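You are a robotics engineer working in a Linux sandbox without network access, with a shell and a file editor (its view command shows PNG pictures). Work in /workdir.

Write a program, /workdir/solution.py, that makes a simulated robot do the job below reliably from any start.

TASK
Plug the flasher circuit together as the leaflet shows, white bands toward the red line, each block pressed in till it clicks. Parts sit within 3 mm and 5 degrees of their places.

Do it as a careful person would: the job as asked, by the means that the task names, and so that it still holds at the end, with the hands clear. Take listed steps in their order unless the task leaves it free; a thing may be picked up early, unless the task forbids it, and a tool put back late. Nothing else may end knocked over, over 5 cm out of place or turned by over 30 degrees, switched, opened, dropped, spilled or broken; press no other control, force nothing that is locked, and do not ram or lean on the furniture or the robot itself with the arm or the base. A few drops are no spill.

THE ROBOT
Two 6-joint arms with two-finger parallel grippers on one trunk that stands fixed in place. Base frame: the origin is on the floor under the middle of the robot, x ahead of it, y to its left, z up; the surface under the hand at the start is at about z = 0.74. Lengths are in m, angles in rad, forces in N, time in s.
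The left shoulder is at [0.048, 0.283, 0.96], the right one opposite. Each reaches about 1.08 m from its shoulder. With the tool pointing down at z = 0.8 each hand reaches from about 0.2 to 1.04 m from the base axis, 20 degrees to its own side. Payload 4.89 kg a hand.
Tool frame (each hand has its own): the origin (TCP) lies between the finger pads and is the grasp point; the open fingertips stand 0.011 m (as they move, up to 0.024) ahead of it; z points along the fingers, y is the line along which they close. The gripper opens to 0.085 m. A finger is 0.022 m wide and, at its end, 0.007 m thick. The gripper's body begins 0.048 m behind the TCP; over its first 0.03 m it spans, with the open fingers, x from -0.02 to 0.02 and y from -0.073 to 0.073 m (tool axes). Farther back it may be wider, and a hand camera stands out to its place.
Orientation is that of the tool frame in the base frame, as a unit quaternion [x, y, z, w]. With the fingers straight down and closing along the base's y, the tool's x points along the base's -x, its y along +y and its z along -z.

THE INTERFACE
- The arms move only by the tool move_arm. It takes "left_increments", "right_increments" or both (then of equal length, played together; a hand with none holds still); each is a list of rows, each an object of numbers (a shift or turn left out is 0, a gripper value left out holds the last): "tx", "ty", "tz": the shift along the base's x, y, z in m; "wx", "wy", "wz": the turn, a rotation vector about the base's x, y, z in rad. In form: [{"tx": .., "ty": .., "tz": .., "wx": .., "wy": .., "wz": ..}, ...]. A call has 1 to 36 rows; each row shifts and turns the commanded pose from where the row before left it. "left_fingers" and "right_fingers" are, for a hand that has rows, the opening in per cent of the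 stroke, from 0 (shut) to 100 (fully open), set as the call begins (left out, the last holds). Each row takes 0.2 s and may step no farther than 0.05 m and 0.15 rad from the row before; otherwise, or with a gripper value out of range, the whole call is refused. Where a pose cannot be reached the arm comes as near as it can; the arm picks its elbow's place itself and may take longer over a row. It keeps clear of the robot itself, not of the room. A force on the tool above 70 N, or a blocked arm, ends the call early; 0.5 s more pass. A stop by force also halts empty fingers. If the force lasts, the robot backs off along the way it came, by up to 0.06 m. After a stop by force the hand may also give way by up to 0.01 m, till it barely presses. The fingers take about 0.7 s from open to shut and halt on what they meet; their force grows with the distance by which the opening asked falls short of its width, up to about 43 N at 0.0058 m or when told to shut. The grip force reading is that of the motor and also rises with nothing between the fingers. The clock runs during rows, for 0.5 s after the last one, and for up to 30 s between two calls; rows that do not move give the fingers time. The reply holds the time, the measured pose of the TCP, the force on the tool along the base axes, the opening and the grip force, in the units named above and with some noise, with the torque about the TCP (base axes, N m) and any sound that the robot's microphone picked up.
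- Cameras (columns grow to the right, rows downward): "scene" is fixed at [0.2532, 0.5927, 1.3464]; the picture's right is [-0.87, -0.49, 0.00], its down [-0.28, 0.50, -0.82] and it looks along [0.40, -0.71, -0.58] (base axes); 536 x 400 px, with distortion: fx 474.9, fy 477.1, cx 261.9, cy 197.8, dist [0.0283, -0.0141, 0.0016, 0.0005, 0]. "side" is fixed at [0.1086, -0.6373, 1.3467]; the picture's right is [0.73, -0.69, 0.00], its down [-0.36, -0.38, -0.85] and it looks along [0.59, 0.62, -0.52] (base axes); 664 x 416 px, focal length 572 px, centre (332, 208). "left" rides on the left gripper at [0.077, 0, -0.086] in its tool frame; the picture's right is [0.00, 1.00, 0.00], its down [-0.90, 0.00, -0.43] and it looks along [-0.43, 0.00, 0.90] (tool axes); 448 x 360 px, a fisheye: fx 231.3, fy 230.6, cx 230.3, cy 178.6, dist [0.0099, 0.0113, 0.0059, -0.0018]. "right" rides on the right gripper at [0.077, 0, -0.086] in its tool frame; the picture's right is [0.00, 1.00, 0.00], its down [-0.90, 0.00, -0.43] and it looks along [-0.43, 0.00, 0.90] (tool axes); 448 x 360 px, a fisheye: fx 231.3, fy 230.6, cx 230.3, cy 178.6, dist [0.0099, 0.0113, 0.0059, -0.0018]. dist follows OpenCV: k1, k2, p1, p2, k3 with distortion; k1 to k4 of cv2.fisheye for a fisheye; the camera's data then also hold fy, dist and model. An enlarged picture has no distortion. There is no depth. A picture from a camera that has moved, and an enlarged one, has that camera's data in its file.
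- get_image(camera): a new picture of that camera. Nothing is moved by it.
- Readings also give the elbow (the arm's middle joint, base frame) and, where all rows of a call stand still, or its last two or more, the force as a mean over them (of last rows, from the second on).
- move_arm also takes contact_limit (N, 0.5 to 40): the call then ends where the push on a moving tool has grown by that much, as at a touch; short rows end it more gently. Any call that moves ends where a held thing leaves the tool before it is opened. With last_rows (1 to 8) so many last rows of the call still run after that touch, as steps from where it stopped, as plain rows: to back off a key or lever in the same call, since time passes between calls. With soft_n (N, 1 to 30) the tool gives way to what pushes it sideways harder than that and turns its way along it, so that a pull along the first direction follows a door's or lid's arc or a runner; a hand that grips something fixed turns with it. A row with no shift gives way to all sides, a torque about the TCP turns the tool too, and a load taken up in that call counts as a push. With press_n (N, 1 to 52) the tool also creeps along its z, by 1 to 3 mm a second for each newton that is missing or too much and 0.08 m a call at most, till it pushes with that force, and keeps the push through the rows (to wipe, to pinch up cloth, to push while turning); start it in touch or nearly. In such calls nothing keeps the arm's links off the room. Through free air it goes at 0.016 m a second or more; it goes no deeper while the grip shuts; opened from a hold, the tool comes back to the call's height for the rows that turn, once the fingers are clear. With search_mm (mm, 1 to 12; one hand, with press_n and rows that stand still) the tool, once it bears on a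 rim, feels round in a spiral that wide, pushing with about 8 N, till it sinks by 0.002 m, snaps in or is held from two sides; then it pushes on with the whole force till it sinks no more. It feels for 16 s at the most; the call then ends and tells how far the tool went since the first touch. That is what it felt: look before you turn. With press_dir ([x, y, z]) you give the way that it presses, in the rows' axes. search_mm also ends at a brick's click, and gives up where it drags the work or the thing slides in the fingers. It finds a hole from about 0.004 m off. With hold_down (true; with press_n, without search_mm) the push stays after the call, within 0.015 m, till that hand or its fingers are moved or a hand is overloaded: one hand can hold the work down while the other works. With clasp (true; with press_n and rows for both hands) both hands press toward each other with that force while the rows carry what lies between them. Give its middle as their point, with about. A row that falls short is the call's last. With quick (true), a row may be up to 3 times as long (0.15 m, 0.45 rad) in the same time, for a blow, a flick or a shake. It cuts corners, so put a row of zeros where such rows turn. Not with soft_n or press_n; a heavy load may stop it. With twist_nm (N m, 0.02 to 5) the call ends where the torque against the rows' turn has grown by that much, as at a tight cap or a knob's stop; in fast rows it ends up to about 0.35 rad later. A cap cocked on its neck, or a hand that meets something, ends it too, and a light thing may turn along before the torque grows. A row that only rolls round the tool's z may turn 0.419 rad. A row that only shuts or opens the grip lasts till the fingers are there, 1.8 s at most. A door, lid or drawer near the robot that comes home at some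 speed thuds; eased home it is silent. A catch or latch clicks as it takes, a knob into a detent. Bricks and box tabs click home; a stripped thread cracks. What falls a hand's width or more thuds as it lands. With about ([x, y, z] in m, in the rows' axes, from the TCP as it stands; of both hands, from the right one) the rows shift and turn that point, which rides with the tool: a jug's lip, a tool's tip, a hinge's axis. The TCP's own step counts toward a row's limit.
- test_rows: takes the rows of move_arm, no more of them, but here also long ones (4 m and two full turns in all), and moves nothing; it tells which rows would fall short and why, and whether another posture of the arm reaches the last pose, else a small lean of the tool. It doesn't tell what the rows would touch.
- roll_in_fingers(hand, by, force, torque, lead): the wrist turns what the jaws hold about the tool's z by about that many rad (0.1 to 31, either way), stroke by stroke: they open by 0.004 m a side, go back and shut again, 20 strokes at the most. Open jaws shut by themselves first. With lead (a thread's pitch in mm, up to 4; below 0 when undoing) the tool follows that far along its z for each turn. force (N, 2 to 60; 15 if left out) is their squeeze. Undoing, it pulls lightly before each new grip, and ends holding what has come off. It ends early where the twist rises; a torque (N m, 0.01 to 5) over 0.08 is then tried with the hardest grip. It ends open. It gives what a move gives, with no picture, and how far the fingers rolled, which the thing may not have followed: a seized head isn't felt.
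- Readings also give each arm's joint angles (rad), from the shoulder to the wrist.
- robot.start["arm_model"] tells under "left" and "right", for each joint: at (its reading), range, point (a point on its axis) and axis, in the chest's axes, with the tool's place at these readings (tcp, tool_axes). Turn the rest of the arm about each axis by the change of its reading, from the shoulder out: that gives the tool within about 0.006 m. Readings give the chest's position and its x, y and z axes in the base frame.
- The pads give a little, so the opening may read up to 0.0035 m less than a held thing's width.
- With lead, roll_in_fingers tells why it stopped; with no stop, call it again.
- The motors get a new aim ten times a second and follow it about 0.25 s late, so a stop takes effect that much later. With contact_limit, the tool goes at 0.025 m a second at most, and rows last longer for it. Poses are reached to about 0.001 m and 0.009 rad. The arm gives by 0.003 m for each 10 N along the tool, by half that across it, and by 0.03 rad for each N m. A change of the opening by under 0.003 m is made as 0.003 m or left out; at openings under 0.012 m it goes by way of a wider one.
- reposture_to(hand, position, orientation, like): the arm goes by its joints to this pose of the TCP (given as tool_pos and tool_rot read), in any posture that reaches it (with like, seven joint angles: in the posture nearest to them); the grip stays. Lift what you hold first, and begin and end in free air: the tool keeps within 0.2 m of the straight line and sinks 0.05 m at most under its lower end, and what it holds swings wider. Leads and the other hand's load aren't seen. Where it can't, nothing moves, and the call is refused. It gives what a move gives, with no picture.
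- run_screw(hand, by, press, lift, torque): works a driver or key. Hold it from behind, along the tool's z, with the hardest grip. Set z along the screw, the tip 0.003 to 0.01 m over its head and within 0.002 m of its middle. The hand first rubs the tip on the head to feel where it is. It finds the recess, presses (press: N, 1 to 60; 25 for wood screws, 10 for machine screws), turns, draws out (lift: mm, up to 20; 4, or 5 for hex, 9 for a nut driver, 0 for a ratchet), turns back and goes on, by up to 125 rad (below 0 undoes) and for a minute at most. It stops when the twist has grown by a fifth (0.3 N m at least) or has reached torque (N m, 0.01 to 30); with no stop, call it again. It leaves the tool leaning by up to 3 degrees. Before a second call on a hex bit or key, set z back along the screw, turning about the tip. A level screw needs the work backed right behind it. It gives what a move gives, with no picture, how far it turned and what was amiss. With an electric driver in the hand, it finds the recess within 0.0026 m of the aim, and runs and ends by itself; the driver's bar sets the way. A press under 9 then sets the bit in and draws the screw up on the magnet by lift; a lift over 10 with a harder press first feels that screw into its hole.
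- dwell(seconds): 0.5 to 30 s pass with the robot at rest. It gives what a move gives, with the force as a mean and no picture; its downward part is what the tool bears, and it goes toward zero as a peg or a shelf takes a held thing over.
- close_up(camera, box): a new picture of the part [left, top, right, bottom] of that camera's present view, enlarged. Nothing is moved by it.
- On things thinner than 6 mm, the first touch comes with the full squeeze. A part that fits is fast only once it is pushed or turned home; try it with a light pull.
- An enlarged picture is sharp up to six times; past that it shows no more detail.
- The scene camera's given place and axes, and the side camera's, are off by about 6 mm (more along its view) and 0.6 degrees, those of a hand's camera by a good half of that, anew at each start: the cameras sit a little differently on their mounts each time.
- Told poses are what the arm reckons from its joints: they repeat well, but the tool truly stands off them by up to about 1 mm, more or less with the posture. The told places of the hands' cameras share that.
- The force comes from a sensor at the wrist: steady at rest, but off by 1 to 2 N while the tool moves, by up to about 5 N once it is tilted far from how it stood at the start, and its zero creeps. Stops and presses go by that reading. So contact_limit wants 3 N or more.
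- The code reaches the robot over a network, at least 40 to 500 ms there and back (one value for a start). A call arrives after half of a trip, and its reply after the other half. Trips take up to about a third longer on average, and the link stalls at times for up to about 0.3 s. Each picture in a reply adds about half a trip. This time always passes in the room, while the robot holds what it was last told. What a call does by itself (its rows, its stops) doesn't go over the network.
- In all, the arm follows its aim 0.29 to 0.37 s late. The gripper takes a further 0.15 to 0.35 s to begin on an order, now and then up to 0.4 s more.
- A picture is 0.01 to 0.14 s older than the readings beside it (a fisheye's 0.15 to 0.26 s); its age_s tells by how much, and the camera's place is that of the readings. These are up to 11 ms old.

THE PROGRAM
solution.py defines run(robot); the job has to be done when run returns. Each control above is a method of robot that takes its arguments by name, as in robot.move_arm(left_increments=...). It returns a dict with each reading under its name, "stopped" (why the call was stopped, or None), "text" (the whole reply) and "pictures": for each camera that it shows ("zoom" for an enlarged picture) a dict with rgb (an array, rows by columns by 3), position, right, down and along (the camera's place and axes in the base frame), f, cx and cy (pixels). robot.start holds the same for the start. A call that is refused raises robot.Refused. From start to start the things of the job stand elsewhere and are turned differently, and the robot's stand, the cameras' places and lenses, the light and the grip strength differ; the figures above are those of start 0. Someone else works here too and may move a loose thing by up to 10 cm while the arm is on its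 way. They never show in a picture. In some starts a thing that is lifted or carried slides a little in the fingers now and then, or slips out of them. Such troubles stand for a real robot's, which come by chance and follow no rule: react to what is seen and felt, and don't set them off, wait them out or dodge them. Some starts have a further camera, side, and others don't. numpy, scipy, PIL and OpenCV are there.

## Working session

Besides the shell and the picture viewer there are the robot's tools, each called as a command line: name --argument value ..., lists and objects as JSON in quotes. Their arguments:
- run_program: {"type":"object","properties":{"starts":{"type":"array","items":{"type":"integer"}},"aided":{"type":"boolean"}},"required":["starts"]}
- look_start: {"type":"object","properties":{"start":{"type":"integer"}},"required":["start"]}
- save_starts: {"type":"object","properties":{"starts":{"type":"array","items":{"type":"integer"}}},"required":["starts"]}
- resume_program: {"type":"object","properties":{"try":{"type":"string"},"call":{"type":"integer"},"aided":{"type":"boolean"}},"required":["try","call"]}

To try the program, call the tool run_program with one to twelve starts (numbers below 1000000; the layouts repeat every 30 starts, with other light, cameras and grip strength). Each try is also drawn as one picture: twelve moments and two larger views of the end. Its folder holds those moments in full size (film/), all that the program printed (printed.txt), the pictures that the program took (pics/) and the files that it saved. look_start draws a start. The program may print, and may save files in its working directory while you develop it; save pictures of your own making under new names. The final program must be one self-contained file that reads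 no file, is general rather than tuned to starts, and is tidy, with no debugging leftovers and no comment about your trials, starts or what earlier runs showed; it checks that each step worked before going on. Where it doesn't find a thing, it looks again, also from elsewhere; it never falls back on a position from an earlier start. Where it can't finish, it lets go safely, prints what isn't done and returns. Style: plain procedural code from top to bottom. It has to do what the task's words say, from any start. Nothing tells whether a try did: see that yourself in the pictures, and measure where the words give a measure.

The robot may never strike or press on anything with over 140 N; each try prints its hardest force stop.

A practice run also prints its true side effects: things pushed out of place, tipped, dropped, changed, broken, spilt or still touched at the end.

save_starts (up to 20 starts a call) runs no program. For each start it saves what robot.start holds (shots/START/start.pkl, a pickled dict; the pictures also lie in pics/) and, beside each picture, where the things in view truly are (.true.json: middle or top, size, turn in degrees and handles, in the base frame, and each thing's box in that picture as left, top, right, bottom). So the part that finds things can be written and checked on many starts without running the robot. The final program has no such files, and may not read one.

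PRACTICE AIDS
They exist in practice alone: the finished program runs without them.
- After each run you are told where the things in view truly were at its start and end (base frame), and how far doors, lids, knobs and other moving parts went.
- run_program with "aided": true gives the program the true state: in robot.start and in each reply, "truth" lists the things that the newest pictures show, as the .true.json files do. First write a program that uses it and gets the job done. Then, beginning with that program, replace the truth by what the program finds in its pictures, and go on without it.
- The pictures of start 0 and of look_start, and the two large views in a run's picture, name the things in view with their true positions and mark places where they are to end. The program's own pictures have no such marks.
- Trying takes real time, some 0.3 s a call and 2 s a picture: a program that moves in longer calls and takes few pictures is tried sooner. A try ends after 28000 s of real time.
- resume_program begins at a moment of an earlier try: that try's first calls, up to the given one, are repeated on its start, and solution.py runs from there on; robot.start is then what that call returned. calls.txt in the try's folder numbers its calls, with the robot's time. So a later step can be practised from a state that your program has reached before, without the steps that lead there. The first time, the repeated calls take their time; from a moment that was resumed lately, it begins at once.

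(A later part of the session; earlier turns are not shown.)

```bash
cd /workdir && ls src && cat src/30*.py
```

```text
10_base.py
20_calib.py
30_blocks.py
40_survey.py
50_plan.py
60_handle.py
70_main.py
# ---------------------------------------------------------------- recognising blocks

def part_box(kind):
    """The electronic part on top of a block, as a box in the block's frame."""
    x, half_x, half_y, height = PARTS[kind]
    return pose_of((x, 0, HALF_HEIGHT + height / 2)), np.array([half_x, half_y, height / 2])


def colour_anchor(kind):
    """The point of a block at which its telling colour is seen."""
    return part_box(kind)[0][:3, 3] * (kind == "lamp")


def body_half(kind):
    return np.array([HALF_LENGTH[kind], HALF_WIDTH, HALF_HEIGHT])


def block_boxes(kind, pose):
    """Boxes round the body, the pins and the part of a block."""
    pins = pose_of((0, 0, -HALF_HEIGHT - PIN_LENGTH / 2)), np.array([PINS[kind][0] + PIN_RADIUS, PIN_RADIUS, PIN_LENGTH / 2])
    return [(pose @ local, half) for local, half in ((np.eye(4), body_half(kind)), pins, part_box(kind))]


@functools.cache
def block_edges(kind):
    """Rows of point, tangent, two bounding normals, radius and sort along a block's edges."""
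    rows, half, axes = [], body_half(kind), np.eye(3)
    x, y, z = axes
    for along, s1, s2 in itertools.product(range(3), (-1, 1), (-1, 1)):
        n1, n2 = s1 * axes[(along + 1) % 3], s2 * axes[(along + 2) % 3]
        for s in spread(-half[along] + 2 * MM, half[along] - 2 * MM, 2 * MM):
            rows.append(np.r_[(n1 + n2) * (half - BEVEL) + s * axes[along], axes[along], n1, n2, BEVEL, OUTLINE])
    for pin, depth, side in itertools.product(PINS[kind], spread(2 * MM, 10.5 * MM, 0.8 * MM), (-1, 1)):
        rows.append(np.r_[pin, 0, -HALF_HEIGHT - depth, side * z, np.zeros(6), 0.65 * PIN_RADIUS, PIN])
    if kind in BANDED:
        inner, outer, foot = half[0] - BAND[0], half[0] - BAND[1], HALF_HEIGHT - BAND[2]
        for edge, s in itertools.product((inner, outer), spread(-7 * MM, 7 * MM, 2 * MM)):
            rows.append(np.r_[edge, s, HALF_HEIGHT, y, z, z, 0, STRIPE])
        for side, s in itertools.product((-1, 1), (0.2, 0.4, 0.6, 0.8)):
            rows.append(np.r_[inner, side * HALF_WIDTH, foot + s * BAND[2], z, side * y, side * y, 0, STRIPE])
            rows.append(np.r_[inner + s * (outer - inner), side * HALF_WIDTH, foot, x, side * y, side * y, 0, STRIPE])
    return np.array(rows)


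def visible_edges(kind, pose, view, covers):
    """The block's edges that the view shows, as points, tangents, normals and sorts."""
    rows, eye = block_edges(kind), to_local(pose, view["pose"][:3, 3])
    core, tangents, n1, n2 = rows[:, :12].reshape(-1, 4, 3).transpose(1, 0, 2)
    radius, sorts, sight = rows[:, 12:13], rows[:, 13].astype(int), unit(eye - core)
    facing = (np.sum(n1 * sight, 1) > 0.08).astype(int) + (np.sum(n2 * sight, 1) > 0.08)
    normals = unit(np.cross(tangents, sight))
    normals *= np.where(np.sum(normals * (n1 + n2), 1) < 0, -1, 1)[:, None]
    sorts = np.where((sorts == OUTLINE) & (facing == 2), CREASE, sorts)
    points = core + radius * np.where((sorts == CREASE)[:, None], unit(n1 + n2), normals)
    seen = np.where(sorts == PIN, ~hidden_by((np.eye(4), body_half(kind)), eye, points), facing > 0)
    seen &= ~hidden_by(part_box(kind), eye, points) & (np.abs(np.sum(tangents * sight, 1)) < 0.93)
    seen &= in_sight(view, to_base(pose, points), covers)
    return points[seen], tangents[seen], normals[seen], sorts[seen]


def match_edges(view, pose, points, tangents, normals, reach):
    """Finds a model's edges within reach of where the pose puts them."""
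    offsets, pixel = np.linspace(-reach, reach, 25), apart(view["pose"], pose) / view["f"]
    blur = max(0.08 * reach / pixel, 0.7)
    image = cv2.GaussianBlur(view["rgb"], (0, 0), blur)
    lines = points[:, None] + offsets[:, None] * normals[:, None]
    profile = np.mean([sample(image, project(view, to_base(pose, lines + s * tangents[:, None])))
                       for s in (-0.6 * MM, 0, 0.6 * MM)], 0)
    slope = np.linalg.norm(np.gradient(profile, offsets, axis=1) @ CONTRAST.T, axis=-1)
    found, height = best_peaks(slope * np.hypot(blur * pixel, 0.15 * MM) / (profile.mean((1, 2)) + 20)[:, None], offsets)
    match = match_lines(view, pose, points, tangents, points + found[:, None] * normals)
    match["weights"] = np.clip((height - 0.02) / 0.08, 0, 1)
    return match


def match_block(kind, pose, view, covers, reach):
    points, tangents, normals, sorts = visible_edges(kind, pose, view, covers)
    if len(points) < 10:
        return None
    match = match_edges(view, pose, points, tangents, normals, reach)
    return dict(match, sorts=sorts, weights=match["weights"] * EDGE_WEIGHTS[sorts])


def refine_block(kind, prior, views, covers, sigma):
    """Fits a block's edges to the views."""
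    pose = prior
    for reach in np.array([2.5, 1.5, 1.0, 0.8]) * MM:
        matches = [match for view in views if (match := match_block(kind, pose, view, covers, reach))]
        if not matches:
            break
        pose = fit_pose(matches, pose, prior, sigma, reach / 4)
    return pose


def hue_and_saturation(job, view):
    image = cv2.GaussianBlur(view["rgb"] / job["white"][view["hand"]], (0, 0), 0.7) + 6
    return cv2.split(cv2.cvtColor(image.astype(np.float32), cv2.COLOR_RGB2HSV))[:2]


def colour_map(job, view, name):
    """How well each pixel has the named colour, from 0 to 1."""
    (hue, saturation), (middle, tolerance, least) = hue_and_saturation(job, view), COLOURS[name]
    miss = np.abs((hue - middle + 180) % 360 - 180)
    return np.clip((tolerance - miss) / 3, 0, 1) * np.clip((saturation - least) / 0.06, 0, 1)


def feature_maps(job, kind, view, point):
    """Maps of edges in eight directions, paint, white and red; returns them and their scale."""
    scale = min(np.linalg.norm(point - view["pose"][:3, 3]) / view["f"] / (0.5 * MM), 1.0)
    images = view["rgb"] / job["white"][view["hand"]], colour_map(job, view, kind), colour_map(job, view, "red")
    small, colour, red = (cv2.resize(image, None, fx=scale, fy=scale, interpolation=cv2.INTER_AREA) for image in images)
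    dy, dx = np.gradient(cv2.GaussianBlur(np.log(small + 20), (0, 0), 0.6) @ CONTRAST.T, axis=(0, 1))
    edges = np.array([np.linalg.norm(dx * np.cos(a) + dy * np.sin(a), axis=-1) for a in np.arange(8) * np.pi / 8])
    edges = np.tanh(np.maximum(edges - 0.7 * np.roll(edges, 4, 0), 0) / 0.1)
    edges = [cv2.GaussianBlur(cv2.dilate(edge, np.ones((2, 2))), (0, 0), 0.8) for edge in edges]
    light = small.min(-1) / cv2.blur(small.min(-1) + 5, (61, 61))
    neutral = np.clip((small.min(-1) / (small.max(-1) + 1) - 0.6) / 0.1, 0, 1)
    paint = np.clip((0.9 - light) / 0.3, 0, 1) * (1 - colour) if kind == "lamp" else colour
    return np.array(edges + [paint, neutral * np.clip((light - 0.9) / 0.4, 0, 1), red], np.float32), scale


@functools.cache
def block_patches(kind):
    """Rows of point, normal and feature map for spots on a block's faces, away from the lettering."""
    half, rows = body_half(kind), []
    for axis, side in itertools.product(range(3), (-1, 1)):
        ranges = [spread(2 * MM - h, h - 2 * MM, 3.5 * MM) for h in half]
        ranges[axis] = [side * half[axis]]
        for point in grid(*ranges):
            from_end, from_top = half[0] - point[0], half[2] - point[2]
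            on_band = kind in BANDED and axis > 0 and from_end < BAND[0] + MM and from_top < BAND[2] + MM
            if not on_band and not (axis == 1 and abs(point[2]) < 6 * MM) and not (axis == 2 and abs(point[1]) < 4 * MM):
                rows.append(np.r_[point, side * np.eye(3)[axis], PAINT])
    if kind in BANDED:
        along = half[0] - spread(BAND[1] + MM, BAND[0] - MM, 1.7 * MM)
        rows += [np.r_[point, UP, WHITE] for point in grid(along, spread(-7 * MM, 7 * MM, 2.5 * MM), half[2:])]
        for point in grid(along, [-half[1], half[1]], half[2] - spread(MM, BAND[2] - MM, 1.5 * MM)):
            rows.append(np.r_[point, 0, np.sign(point[1]), 0, WHITE])
    if kind in ("lamp", "capacitor"):
        middle, size = part_box(kind)
        for point in grid(np.linspace(-0.6, 0.6, 5), [-0.4, 0.4], [-0.3, 0.1, 0.5]) * size:
            rows.append(np.r_[to_base(middle, point), 0, 0, 0, RED])
    return np.array(rows)


def visible_patches(kind, pose, view, covers):
    """The block's spots that the view shows, and their feature maps."""
    rows, eye = block_patches(kind), to_local(pose, view["pose"][:3, 3])
    spots, normals, layers = rows[:, :3], rows[:, 3:6], rows[:, 6].astype(int)
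    on_face = (np.sum(normals * unit(eye - spots), 1) > 0.25) & ~hidden_by(part_box(kind), eye, spots)
    seen = np.where(layers == RED, ~hidden_by((np.eye(4), body_half(kind)), eye, spots), on_face)
    seen &= in_sight(view, to_base(pose, spots), covers)
    return spots[seen], layers[seen]


def has_colour(job, kind, pose, view):
    """Whether the view shows that kind's hue where a block at the pose has its paint, or a lamp its red part."""
    spots, layers = visible_patches(kind, pose, view, ())
    pixels = project(view, to_base(pose, spots[layers == (RED if kind == "lamp" else PAINT)]))
    if len(pixels) == 0:
        return kind == "lamp"
    hue, saturation = (sample(image, pixels[None]) for image in hue_and_saturation(job, view))
    low, high, least = PALE_COLOURS[kind]
    return np.mean(((hue - low) % 360 < high - low) & (saturation > least)) > 0.4


def read_features(kind, pose, view, features, covers, shifts=np.zeros((1, 3))):
    """What the maps hold at the block's visible points, for each shift of the pose; also each point's sort."""
    maps, scale = features
    points, tangents, _, sorts = visible_edges(kind, pose, view, covers)
    along = project(view, to_base(pose, points + tangents * 1e-4)) - project(view, to_base(pose, points))
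    directions = np.round(np.arctan2(along[:, 1], along[:, 0]) / (np.pi / 8) + 4).astype(int) % 8
    spots, layers = visible_patches(kind, pose, view, covers)
    pixels = project(view, to_base(pose, np.r_[points, spots]))
    moves = project(view, pose[:3, 3] + shifts) - project(view, pose[:3, 3])
    cells = ((pixels + moves[:, None] + 0.5) * scale).astype(int).clip(0, np.array(maps.shape[:0:-1]) - 1)
    return maps[np.r_[directions, layers], cells[..., 1], cells[..., 0]], np.r_[sorts, layers]


def best_guesses(kind, poses, view, features, covers, shifts, count=6):
    """The poses that fit the view best, each moved by its best shift; near twins are left out."""
    rated, chosen = [], []
    for pose in poses:
        values, sorts = read_features(kind, pose, view, features, covers, shifts)
        scores = (values - 0.3) @ SEARCH_WEIGHTS[sorts]
        rated.append((scores.max(), shifted(pose, shifts[scores.argmax()])))
    for _, pose in sorted(rated, key=lambda pair: -pair[0]):
        if all(apart(pose, other) > 4 * MM or angle_between(other, pose) > 0.25 for other in chosen):
            chosen.append(pose)
        if len(chosen) == count:
            break
    return chosen


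def judge_block(kind, pose, view, features, covers):
    """A score for comparing poses, the share of edges that fit, and whether the view truly shows such a block."""
    match = match_block(kind, pose, view, covers, 0.8 * MM)
    if match is None:
        return 0.0, 0.0, False
    hits = np.sum(match["weights"] * np.exp(-(line_errors(match, pose) / (0.4 * MM)) ** 2))
    most = max(EDGE_WEIGHTS[match["sorts"]].sum(), 1)
    values, sorts = (np.ravel(part) for part in read_features(kind, pose, view, features, covers))
    score = hits - 0.35 * most + (values - 0.3) @ (SEARCH_WEIGHTS[sorts] * ((sorts == PIN) | (sorts >= PAINT)))
    return score, hits / most, min(score, hits) > 15 and hits / most > (0.33 if score > 40 else 0.45)


def best_fit(job, kind, views, poses, shifts, sigma, covers):
    """The pose, near one of those given, that suits the views best, with its score and each view's verdict."""
    features, fits = [feature_maps(job, kind, view, poses[0][:3, 3]) for view in views], []
    for guess in best_guesses(kind, poses, views[0], features[0], covers, shifts):
        pose = refine_block(kind, guess, views, covers, sigma(guess))
        scores, shares, sure = zip(*(judge_block(kind, pose, *pair, covers) for pair in zip(views, features)))
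        fits.append({"pose": pose, "score": sum(scores), "share": min(shares), "sure": sure})
    return max(fits, key=lambda fit: fit["score"])


def fit_block(job, kind, views, poses, shifts, sigma, covers=()):
    """The best pose near one of those given, if the first view shows such a block there; else None."""
    fit = best_fit(job, kind, views, poses, shifts, sigma, covers)
    return fit["pose"] if fit["sure"][0] else None


def image_shifts(view, pose, reach, step=0.8 * MM):
    """Shifts of the pose across the camera's line of sight."""
    sight = unit(pose[:3, 3] - view["pose"][:3, 3])
    right = unit(np.cross(view["pose"][:3, 1], sight))
    steps = spread(-reach, reach, step)
    return grid(steps, steps) @ np.array([right, np.cross(sight, right)])


def fit_any_pose(job, kind, views, spot, covers):
    """Searches all orientations for a block that two views show near the spot, narrowing down in rounds."""
    random, features = np.random.default_rng(0), [feature_maps(job, kind, view, spot) for view in views]
    sight = unit(spot - views[0]["pose"][:3, 3])
    poses = [pose_of(spot + sight * random.uniform(-0.015, 0.008) - axes @ colour_anchor(kind), axes)
             for axes in Rotation.from_quat(random.normal(size=(8000, 4))).as_matrix()]
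    shifts, depths = image_shifts(views[0], pose_of(spot), 14 * MM, 1.4 * MM), spread(-0.025, 0.025, MM)[:, None] * sight
    for count, scatter in ((40, 0.1), (12, 0.04)):
        best = [best_guesses(kind, [pose], views[1], features[1], covers, depths)[0]
                for pose in best_guesses(kind, poses, views[0], features[0], covers, shifts, count)]
        poses = [pose @ pose_of(axes=turn(random.normal(0, scatter, 3))) for pose in best for _ in range(40)]
        shifts = image_shifts(views[0], pose_of(spot), 3 * MM, 0.6 * MM)
    return best_fit(job, kind, views, poses, shifts, lambda _: np.r_[np.full(3, 6 * MM), np.full(3, 0.15)], covers)
```

```bash
cd /workdir && cat src/20_calib.py src/40_survey.py src/50_plan.py
```

```text
def start_job(robot):
    start = robot.start
    job = {"robot": robot, "reading": start, "arm_model": start["arm_model"], "table": NOMINAL_TABLE,
           "chest": pose_of(start["chest position"], np.array(start["chest axes"]).T),
           "panel": flat_pose(0.65, 0, NOMINAL_TABLE + PANEL_SIZE[2], 0), "front": 0.0, "furniture": {}, "holders": [],
           "blocks": [], "plugged": {}, "setbacks": [], "calibration": {}, "lens": {}, "roll_sign": {}, "white": {}}
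    for hand in HANDS:
        job["roll_sign"][hand] = np.sign(job["arm_model"][hand]["axis"][6][2])
        job["calibration"][hand] = {"offset": np.zeros(3), "told_mount": np.eye(4), "mount": np.eye(4)}
        job["lens"][hand] = wide_view(job, hand)
        mount = np.linalg.inv(tool(job, hand)) @ job["lens"][hand]["told"]
        job["calibration"][hand].update(told_mount=mount, mount=mount)
    return job


def find_panel(job, hands=HANDS):
    """Looks for the panel from above the middle of the table, then from further places."""
    for (x, y), hand in itertools.product(((0.62, 0.02), (0.68, 0.15), (0.55, -0.1)), hands):
        park(job, OTHER[hand])
        move(job, hand, shifted(tool(job, hand), UP * (job["table"] + 0.31 - tool(job, hand)[2, 3])))
        move(job, hand, tool_pose((x, y * SIDE[hand], job["table"] + 0.31)))
        pose = search_panel(wide_view(job, hand), job["table"] + PANEL_SIZE[2])
        if pose is not None:
            job["panel"] = flat_pose(*pose[:2, 3], job["panel"][2, 3], yaw_of(pose))
            return True
    return False


def aim_camera(job, hand, point, distance, yaw=0.0, tilt=(0, 0, 0)):
    """The tool pose at which the point lies a little above the middle of the hand's picture."""
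    pose = tool_pose((0, 0, 0), yaw, tilt)
    sight = to_base(pose @ job["calibration"][hand]["mount"], distance * unit(np.array([0, -0.2, 1])))
    return shifted(pose, point - sight)


def panel_white(view, panel):
    """The colour in which this camera sees the panel, which is the reference for all other colours."""
    pixels = project(view, to_base(panel, grid(spread(-0.1, 0.1, 0.01), spread(-0.08, 0.08, 0.01), [0])))
    colours = sample(view["rgb"], pixels[None])[0][in_picture(view, pixels)]
    return np.median(colours / colours.mean(1, keepdims=True).clip(1), 0)


def solve_calibration(job, hand, views, tools):
    """Finds where the camera sits on the hand from views of the panel; returns the panel and the misfit."""
    calibration = job["calibration"][hand]
    axes = Rotation.from_matrix([t[:3, :3].T @ v["told"][:3, :3] for t, v in zip(tools, views)]).mean().as_matrix()
    system = np.vstack([np.c_[t[:3, :3], np.eye(3)] for t in tools] + [0.2 * np.eye(6)[3:]])
    gaps = np.concatenate([v["told"][:3, 3] - t[:3, 3] for t, v in zip(tools, views)] + [np.zeros(3)])
    solution = np.linalg.lstsq(system, gaps, rcond=None)[0]
    calibration.update(told_mount=pose_of(solution[:3], axes), offset=solution[3:])
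    guesses = [shifted(job["panel"], offset) for offset in grid([-1, 0, 1], [-1, 0, 1], [0]) * 14 * MM]
    fits = [max((refine_panel(place_view(job, view), guess, 10 * MM) for guess in guesses), key=lambda fit: fit[1]) for view in views]
    matches = [match for _, agreeing, match in fits if agreeing > 150]
    if len(matches) < 4:
        return None, np.inf

    def errors(x):
        mount, panel = calibration["told_mount"] @ twist_pose(x[:6]), flat_pose(*x[6:])
        return np.concatenate([match["weights"] * line_errors(match, panel, dict(match["view"], pose=match["view"]["tool"] @ mount))
                               for match in matches])

    fit = least_squares(errors, np.r_[np.zeros(6), job["panel"][:3, 3], yaw_of(job["panel"])], x_scale=MM)
    calibration["mount"] = calibration["told_mount"] @ twist_pose(fit.x[:6])
    return flat_pose(*fit.x[6:]), np.sqrt(np.mean(fit.fun ** 2))


def calibrate(job, hand):
    side, middle = SIDE[hand], job["panel"][:3, 3]
    park(job, OTHER[hand])
    views, tools = [], []
    for yaw, lean_x, lean_y in ((0, 0, 0), (0, 0, -0.3), (-1.4, 0, 0), (0, -0.65, 0), (1.4, -0.65, 0), (1.4, 0, 0)):
        pose = aim_camera(job, hand, middle, 0.25, yaw * side, (lean_x * side, lean_y, 0))
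        if solve_joints(job, hand, pose) is not None and not move(job, hand, pose):
            views.append(close_view(job, hand, middle, 0.11))
            tools.append(tool(job, hand))
    panel, misfit = solve_calibration(job, hand, views, tools) if len(views) >= 4 else (None, np.inf)
    if misfit > 0.5 * MM:
        return False
    job["panel"], job["table"] = panel, panel[2, 3] - PANEL_SIZE[2]
    job["white"][hand] = panel_white(place_view(job, views[0]), panel)
    return True
# ---------------------------------------------------------------- what lies where

def standing_box(top, size):
    """The box of that size whose top face has its middle at the pose top."""
    return shifted(top, -UP * size[2] / 2), size / 2


def supports(job):
    return [standing_box(job["panel"], PANEL_SIZE)] + [standing_box(top, HOLDER_SIZE) for top in job["holders"]]


def known_blocks(job):
    """The loose blocks and those that are plugged in."""
    return job["blocks"] + [{"kind": kind, "pose": job["panel"] @ seat} for kind, seat in job["plugged"].values()]


def obstacles(job, but=None):
    """Boxes round everything that stands on the table, but for one block."""
    posts = [(job["panel"] @ pose_of((*post, 7 * MM)), np.full(3, 7 * MM)) for post in POSTS]
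    blocks = [box for block in known_blocks(job) if block is not but for box in block_boxes(block["kind"], block["pose"])]
    return supports(job) + posts + blocks


def forget(job, block):
    job["blocks"] = [other for other in job["blocks"] if other is not block]


def loose(job, kind):
    return [block for block in job["blocks"] if block["kind"] == kind]


def in_holes(job, block):
    """Whether the block stands upright with its pins in a holder or the panel."""
    return block["pose"][2, 2] > 0.9 and any(box_distance(box, block["pose"][:3, 3]) < HALF_HEIGHT + 8 * MM for box in supports(job))


def outline_distance(box, point):
    """Signed distance of the point from an upright box, seen from above."""
    return box_distance((box[0], np.r_[box[1][:2], 1.0]), point)


def refine_holder(view, top):
    """Fits the pose of a holder's top to the view; returns it if all four edges are there, else None."""
    half, prior = np.r_[HOLDER_SIZE[:2] / 2, 0], top
    normals = np.repeat([[1, 0, 0], [0, 1, 0], [-1, 0, 0], [0, -1, 0]], 25, 0)
    tangents = np.cross(UP, normals)
    points = (normals + tangents * np.tile(np.linspace(-0.95, 0.95, 25), 4)[:, None]) * half
    for reach in np.array([8, 5, 3, 2]) * MM:
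        match = match_edges(view, top, points, tangents, normals, reach)
        match["weights"] *= in_sight(view, to_base(top, points))
        top = fit_pose([match], top, prior, [0.01, 0.01, 1e-4, 1e-3, 1e-3, 0.05], reach / 4)
    agreeing = (match["weights"] > 0.2) & (np.abs(line_errors(match, top)) < 1.2 * MM)
    return top if agreeing.reshape(4, -1).mean(1).min() > 0.5 else None


@functools.cache
def holder_pattern(yaw, step):
    """Weights that take the mean over a holder's top less the mean over a strip round it."""
    steps = spread(-0.114, 0.114, step)
    gaps = box_distance((flat_pose(0, 0, 0, yaw), HOLDER_SIZE / 2), grid(steps, steps, [0])).reshape(len(steps), -1)
    top, strip = gaps < 0, (gaps > 0) & (gaps < 14 * MM)
    return np.float32(top / top.sum() - strip / strip.sum())


def track_holders(job, view):
    """Notes the place of a wooden holder that the view shows whole."""
    eye, step, guesses = view["pose"][:3, 3], 3 * MM, []
    origin = flat_pose(eye[0] - 0.3, eye[1] - 0.3, job["table"] + HOLDER_SIZE[2], 0)
    wood, valid = plan_view(view, colour_map(job, view, "wood"), origin, (200, 200), step)
    for yaw in np.radians(np.arange(0, 180, 3)):
        _, score, _, (column, row) = cv2.minMaxLoc(cv2.filter2D(wood * valid, -1, holder_pattern(yaw, step)))
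        guesses.append((score, row * step, column * step, 0, yaw))
    score, *place = max(guesses)
    top = refine_holder(view, origin @ flat_pose(*place)) if score > 0.6 else None
    if top is not None:
        job["holders"] = [other for other in job["holders"] if apart(other, top) > 0.12] + [top]


def table_map(job, views, origin, ahead, aside):
    """The table's mean log colours in the views, in rows ahead of the pose origin; nan where none shows it."""
    points = to_base(origin, grid(ahead, aside, [0])).reshape(len(ahead), len(aside), 3)
    total, seen_by = np.zeros((2, *points.shape))
    for view in views:
        seen = in_sight(view, points, supports(job)[:1])[..., None]
        total += seen * np.log(sample(view["rgb"], project(view, points)) + 6)
        seen_by += seen
    return total / np.where(seen_by > 0, seen_by, np.nan)


def find_leaflet(job, views):
    """Notes the leaflet as a box, from the edge that its foot makes with the green table behind the panel."""
    step, best = 4 * MM, 0.12
    ahead, aside, count = spread(0.1, 0.3, 2 * MM), spread(-0.4, 0.4, step), round(CARD_WIDTH / step)
    for yaw in np.radians(np.arange(-21, 22, 1.5)):
        origin = flat_pose(*job["panel"][:2, 3], job["table"], yaw)
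        green = table_map(job, views, origin, ahead, aside) @ [-1, 1, 0]
        sums = np.nancumsum(np.clip((green[:-4] - green[4:]) / 0.2, 0, 1) - 0.25, 1)
        _, score, _, (column, row) = cv2.minMaxLoc((sums[:, count:] - sums[:, :-count]) / count)
        if score > best:
            foot = origin @ pose_of((ahead[row + 2], aside[column] + (CARD_WIDTH + step) / 2, 0), turn((0, CARD_LEAN, 0)))
            half = np.array([0.1, CARD_WIDTH, CARD_HEIGHT]) / 2
            best, job["furniture"]["leaflet"] = score, (foot @ pose_of(half * [1, 0, 1]), half + 5 * MM)


def find_sill(job, views):
    """Notes the table's front and a box for the sill, from where the top is lighter than the floor and greener than the wall."""
    origin, ahead, depth = flat_pose(*job["panel"][:2, 3], job["table"], 0), spread(-0.36, 0.52, 4 * MM), round(TABLE_DEPTH / (4 * MM))
    colours = table_map(job, views, origin, ahead, spread(-0.35, 0.35, 0.01))
    steps = colours[2:] - colours[:-2]
    edges = np.nansum(np.clip(steps[:-depth, :, 1], 0, 0.2) ** 2, 1) + np.nansum(np.clip(steps[depth:] @ [1, -1, 0], 0, 0.2) ** 2, 1)
    job["front"], half = origin[0, 3] + ahead[edges.argmax() + 1], np.array([0.2, 1.0, 0.4])
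    corner = job["front"] + TABLE_DEPTH - SILL_OVERHANG, origin[1, 3], job["table"] + 0.045
    job["furniture"]["sill"] = pose_of(corner + half * [1, 0, 1]), half + 5 * MM


def colour_spots(job, view):
    """Kinds and places of the patches of colour under the camera that may be blocks, the largest first."""
    eye, step, spots = view["pose"][:3, 3], 2 * MM, []
    origin = flat_pose(eye[0] - 0.25, eye[1] - 0.25, job["table"] + 0.015, 0)
    for kind in KINDS:
        colour, valid = plan_view(view, colour_map(job, view, kind), origin, (250, 250), step)
        patch, around = (cv2.GaussianBlur(colour * valid, (0, 0), blur) for blur in (1.0 if kind == "lamp" else 3.5, 14))
        for cell in np.argwhere((patch > 0.3) & (patch > 2.2 * around) & (patch == cv2.dilate(patch, np.ones((13, 13))))):
            spots.append((patch[tuple(cell)] - (kind == "lamp"), kind, to_base(origin, np.r_[cell * step, 0])))
    return [(kind, spot) for _, kind, spot in sorted(spots, key=lambda entry: -entry[0])
            if spot[0] > job["front"] and unit(eye - spot)[2] > 0.8 and in_sight(view, spot + grid([-0.02, 0.02], [-0.02, 0.02], [0])).all()]


def explained(job, view, kind, spot):
    """Whether a patch of colour belongs to a known block or to one of the panel's posts."""
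    boxes = [(job["panel"] @ pose_of((*post, 7 * MM)), np.full(3, 7 * MM)) for post in POSTS]
    for block in known_blocks(job):
        if block["kind"] == kind or kind == "lamp" and block["kind"] == "capacitor":
            boxes += block_boxes(block["kind"], block["pose"])
    eye = view["pose"][:3, 3]
    return any(hidden_by((pose, half + 2 * MM), eye, spot + 0.1 * (spot - eye)) for pose, half in boxes)


def resting_poses(job, kind, view, spot):
    """The poses in which a block may rest so that the view shows its colour at the spot."""
    eye, anchor = view["pose"][:3, 3], colour_anchor(kind)
    gaps = {job["table"] + 2 * box[1][2]: gap for box in supports(job) if (gap := outline_distance(box, spot)) < 0.02}
    levels = set(gaps) | ({job["table"]} if min(gaps.values(), default=0) > -0.01 else set())
    stances = [(turn((-np.pi / 2, 0, 0)), HALF_WIDTH), (turn((0, np.pi / 2, 0)), HALF_LENGTH[kind]), (np.eye(3), HALF_HEIGHT + PIN_LENGTH)]
    if kind in BANDED:
        stances += [(turn((np.pi / 2, 0, 0)), HALF_WIDTH), (turn((0, -np.pi / 2, 0)), HALF_LENGTH[kind])]
    rests = [(axes, level + height) for level in levels for axes, height in stances]
    rests += [(np.eye(3), level + HALF_HEIGHT) for level in levels if level > job["table"]]
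    poses = []
    for (axes, height), yaw in itertools.product(rests, np.radians(np.arange(0, 360, 5))):
        offset = turn(UP * yaw) @ axes @ anchor
        seen_at = eye + (spot - eye) * (height + offset[2] - eye[2]) / (spot[2] - eye[2])
        poses.append(pose_of(seen_at - offset, turn(UP * yaw) @ axes))
    return poses


def resting_sigma(pose):
    """How far a resting block may be off a guess: little in height and lean."""
    upward = np.abs(pose[2, :3]) > 0.7
    return np.r_[np.where(upward, 1.0 * MM, 5 * MM), np.where(upward, 0.1, 0.01)]


def identify(job, hand, kind, spot, former=None):
    """Takes a closer look at a spot of colour; notes the block there and returns it, or None."""
    view = close_view(job, hand, spot, 0.05)
    reach = 5 * MM if kind == "lamp" else 15 * MM
    shifts = grid(spread(-reach, reach, 1.25 * MM), spread(-reach, reach, 1.25 * MM), [0])
    pose = fit_block(job, kind, [view], resting_poses(job, kind, view, spot), shifts, resting_sigma)
    if pose is None or any(apart(pose, job["panel"] @ seat) < 12 * MM for _, seat in job["plugged"].values()):
        return None
    if (former is None or apart(pose, former) > 5 * MM) and not has_colour(job, kind, pose, view):
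        return None
    block = {"kind": kind, "pose": pose, "view": view}
    job["blocks"] = [other for other in job["blocks"] if apart(other["pose"], pose) > 16 * MM] + [block]
    return block


def scan(job, hand):
    """Notes the holders and any new blocks under the hand's camera; returns the view."""
    view, misses = wide_view(job, hand), dict.fromkeys(KINDS, 0)
    track_holders(job, view)
    for kind, spot in colour_spots(job, view):
        if misses[kind] < 2 and not explained(job, view, kind, spot):
            misses[kind] += identify(job, hand, kind, spot) is None
    return view


def survey(job, yaw, aheads, asides):
    """Scans the table round the panel with both hands."""
    views = []
    for hand in HANDS:
        park(job, OTHER[hand])
        for row, aside in enumerate(asides):
            for ahead in aheads[::-1] if row % 2 else aheads:
                pose = tool_pose(job["panel"][:3, 3] + (ahead, SIDE[hand] * aside, 0.165), yaw)
                if solve_joints(job, hand, pose) is not None and not move(job, hand, pose):
                    views.append(scan(job, hand))
    find_leaflet(job, views)
    find_sill(job, views)
    job["blocks"] = [block for block in job["blocks"] if block["pose"][0, 3] > job["front"]]


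def hover(job, hand, point, yaw=0.0):
    """Brings the hand over the point, as low as the furniture allows; returns whether it got there."""
    for height, back in ((0.16, 0), (0.19, 0.02), (0.22, 0.04), (0.25, 0.06)):
        pose = tool_pose((point[0] - back, point[1], job["table"] + height), yaw)
        if furniture_gap(job, to_base(pose, hand_points(STROKE))) > 5 * MM and solve_joints(job, hand, pose) is not None:
            return travel(job, hand, pose)
    return False


def inspect(job, block):
    """Looks afresh at a block and round it; returns the block as it now lies, or None if it is not there."""
    forget(job, block)
    kind, middle = block["kind"], block["pose"][:3, 3]
    spot = to_base(block["pose"], part_box(kind)[0][:3, 3] * (kind == "lamp"))
    hand, others = "left" if middle[1] > 0 else "right", len(loose(job, kind))
    park(job, OTHER[hand])
    for yaw in (0, 1.2 * SIDE[hand]):
        if hover(job, hand, middle, yaw):
            found = identify(job, hand, kind, spot, block["pose"])
            scan(job, hand)
            if found is not None or len(loose(job, kind)) > others:
                return found
    return None
# ---------------------------------------------------------------- planning

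@functools.cache
def holds(kind, style):
    """The poses in the tool's frame of a block that is held in that style."""
    closing, approach, depth = {"top": (1, 2, 17.5 * MM), "ends": (0, 1, 18.5 * MM),
                                "side": (1, 0, HALF_LENGTH[kind] + 11 * MM)}[style]
    return [pose_of((0, 0, depth), axes) for axes in Rotation.create_group("O").as_matrix().round()
            if axes[1, closing] and axes[2, approach] and axes[2, 2] < 1]


def grip_size(kind, hold):
    return 2 * body_half(kind)[np.abs(hold[1, :3]).argmax()]


def tool_for(pose, hold):
    """Where the tool is when it has that hold of a block at the pose."""
    return pose @ np.linalg.inv(hold)


def room(job, points, boxes):
    """How far the points stay from the boxes and the furniture, up to 2 cm; nothing if they touch the table."""
    gaps, low = [0.02, furniture_gap(job, points)], points[points[:, 2] < job["table"] + 0.08]
    if len(low) > 0:
        middle = low.mean(0)
        reach = np.linalg.norm(low - middle, axis=1).max() + 0.02
        gaps += [box_distance(box, low).min() for box in boxes if box_distance(box, middle) < reach]
    return min(gaps) if points[:, 2].min() > job["table"] + MM else 0.0


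def reachable(job, hand, pose, distance):
    """Whether the hand can be at the pose and at that distance back from it."""
    return all(solve_joints(job, hand, backed(pose, back)) is not None for back in (0, distance))


def effort(hand, pose):
    """Less for a tool that is upright, on its own side, and has its camera away from the leaflet."""
    return -SIDE[hand] * pose[1, 3] + 0.05 * pose[0, 0] + (1 + pose[2, 2])


def setbacks(job, block):
    """The tool's poses at which something went amiss with a block at this place."""
    return [pose for pose in job["setbacks"] if apart(pose, block["pose"]) < 0.038]


def repeats(job, block, pose):
    return sum(angle_between(pose, tried) < 0.6 for tried in setbacks(job, block))


def grasps(job, block):
    """The ways in which a hand can close on the block where it lies, the best first."""
    kind, boxes, found = block["kind"], obstacles(job, block), []
    for style in STYLES:
        for hold, offset, slack in itertools.product(holds(kind, style), (0, -3 * MM, 3 * MM), (12 * MM, 7 * MM)):
            hold = shifted(hold, (offset, 0, 0))
            pose, opening = tool_for(block["pose"], hold), grip_size(kind, hold) + slack
            if pose[2, 2] > -0.7 or offset and style != "ends":
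                continue
            gap = room(job, to_base(pose, hand_points(opening)), boxes)
            cost = repeats(job, block, pose) + 10 * (abs(offset) - slack) - 80 * min(gap, 3.5 * MM)
            found += [{"kind": kind, "hand": hand, "style": style, "hold": hold, "opening": opening, "cost": cost + effort(hand, pose)}
                      for hand in HANDS if gap > CLEARANCE and reachable(job, hand, pose, 0.1)]
    return sorted(found, key=lambda grasp: grasp["cost"])


def choose_seat(job, hand, kind, hold, sockets):
    """The cost, socket and seat in the panel's frame that suit a held block best, or None."""
    options = []
    for socket, flip in itertools.product(sockets, (0,) if kind in BANDED else (0, np.pi)):
        seat = socket_seat(socket) @ flat_pose(0, 0, 0, flip)
        pose = tool_for(job["panel"] @ seat, hold)
        if reachable(job, hand, pose, 0.05):
            options.append((effort(hand, pose), socket, seat))
    return min(options, key=lambda option: option[0], default=None)


def meeting_pose(job, giver, hold, yaw):
    """A block's pose over the panel, with its top toward the taker and both hands leaning by 45 degrees."""
    top, along = (turn(UP * yaw) @ unit(np.array([0, -SIDE[giver], rise])) for rise in (1.0, -1.0))
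    y = along * np.sign(hold[2, 1])
    return pose_of(job["panel"][:3, 3] + UP * 0.08, np.c_[np.cross(y, top), y, top])


def meetings(job, giver, given_holds, taken_holds):
    """The cost, the block's pose and the two holds for each way in which the hands can meet at a block."""
    found = []
    for yaw, given, taken in itertools.product((0, 0.4, -0.4), given_holds, taken_holds):
        meeting = meeting_pose(job, giver, given, yaw)
        giving, taking = tool_for(meeting, given), tool_for(meeting, taken)
        if reachable(job, giver, giving, 0.06) and reachable(job, OTHER[giver], taking, 0.1):
            found.append((abs(yaw) + 0.02 * taking[0, 0], meeting, given, taken))
    return sorted(found, key=lambda option: option[0])


def choose_meeting(job, giver, kind, hold, sockets):
    """The cost, the block's pose and the taker's hold for a hand-over that leads to a socket, or None."""
    options = [(cost + seat[0], meeting, taken) for cost, meeting, _, taken in meetings(job, giver, [hold], holds(kind, "top"))
               if (seat := choose_seat(job, OTHER[giver], kind, taken, sockets))]
    return min(options, key=lambda option: option[0], default=None)


def choose_grasp(job, block, sockets):
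    """The best grasp from which the block can go on into a socket, else one to lay it elsewhere, or None."""
    options = grasps(job, block)
    for grasp in options:
        onward = {"top": choose_seat, "ends": choose_meeting}.get(grasp["style"])
        if onward and onward(job, grasp["hand"], block["kind"], grasp["hold"], sockets):
            return grasp
    return options[0] if options else None


def choose_rest(job, load):
    """The tool's pose for setting a held block down on the panel's bare part so that it ends on its side."""
    hand, kind, hold = load["hand"], load["kind"], load["hold"]
    lean, boxes, options = {"top": 0.45, "ends": 0.0, "side": 0.7}[load["style"]], obstacles(job)[1:], []
    for x, yaw in itertools.product((0, -0.035, 0.035), np.arange(8) * np.pi / 4):
        pose = tool_pose((0, 0, 0), yaw) @ pose_of(axes=turn((lean, 0, 0)))
        body = box_points(block_boxes(kind, pose @ hold), 4 * MM)
        offset = to_base(job["panel"], np.array([x, -0.068, 0])) - np.r_[body[:, :2].mean(0), body[:, 2].min()]
        pose = shifted(pose, offset)
        if reachable(job, hand, pose, 0.06):
            gap = room(job, np.r_[body + offset, to_base(pose, hand_points(grip_size(kind, hold) + 8 * MM))], boxes)
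            options.append((effort(hand, pose) + 5 * abs(x) - 80 * min(gap, 0.012), pose))
    return min(options, key=lambda option: option[0], default=(0, None))[1]


def choose_press(job, hand, block):
    """The pose for setting the shut fingers on a block, leaning them where they need the room, or None."""
    pose, boxes, options = block["pose"], obstacles(job, block), []
    top = pose[:3, 3] + UP * (np.abs(pose[2, :3]) @ body_half(block["kind"]))
    along = pose[:3, np.argmax(body_half(block["kind"]) * (np.abs(pose[2, :3]) < 0.7))]
    for yaw, lean in itertools.product(np.arctan2(along[1], along[0]) + np.arange(8) * np.pi / 4, (0, 0.2, 0.4, 0.55)):
        tip = FINGER[0, 0] * (lean > 0), 0, FINGERTIP
        press = tool_pose(top, yaw) @ pose_of(axes=turn((0, -lean, 0))) @ pose_of(np.negative(tip))
        gap = min(room(job, to_base(backed(press, back), hand_points(0.0)), boxes) for back in (0, 0.05))
        if gap > 0 and reachable(job, hand, press, 0.05):
            options.append((repeats(job, block, press) + effort(hand, press) + lean / 2 - 80 * min(gap, 6 * MM), press))
    return min(options, key=lambda option: option[0], default=(0, None))[1]


def choose_drag(job, hand, block, press, shortest):
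    """A short, free shift of a block under the pressing fingers that leaves room to grasp it, or None."""
    kind, pose, boxes, options = block["kind"], block["pose"], obstacles(job, block), []
    grips = [(tool_for(pose, hold), hand_points(grip_size(kind, hold) + 12 * MM))
             for style in STYLES for hold in holds(kind, style) if tool_for(pose, hold)[2, 2] < -0.8]
    body = box_points(block_boxes(kind, pose), 3 * MM)
    moving = np.r_[body[body[:, 2] > body[:, 2].min() + 6 * MM], to_base(press, hand_points(0.0))]
    least, front = min(room(job, moving, boxes) - 0.5 * MM, MM), min(pose[0, 3], job["front"] + 0.035)
    for yaw in yaw_and_tilt(press)[0] + np.arange(24) * np.pi / 12:
        for distance in spread(6 * MM, 0.12, 4 * MM):
            shift = turn(UP * yaw)[:, 0] * distance
            if pose[0, 3] + shift[0] < front or room(job, moving + shift, boxes) <= least:
                break
            gap, grip = max(((room(job, to_base(grip, points) + shift, boxes), shifted(grip, shift + (0.01, 0, 0))) for grip, points in grips),
                            key=lambda option: option[0], default=(0, None))
            if gap > 0 and distance >= shortest and reachable(job, hand, grip, 0.1):
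                options.append((0.06 * distance + 0.02 * shift[0] - min(gap, 9 * MM), shift))
                if gap > 9 * MM:
                    break
    return min(options, key=lambda option: option[0], default=(0, None))[1]
```

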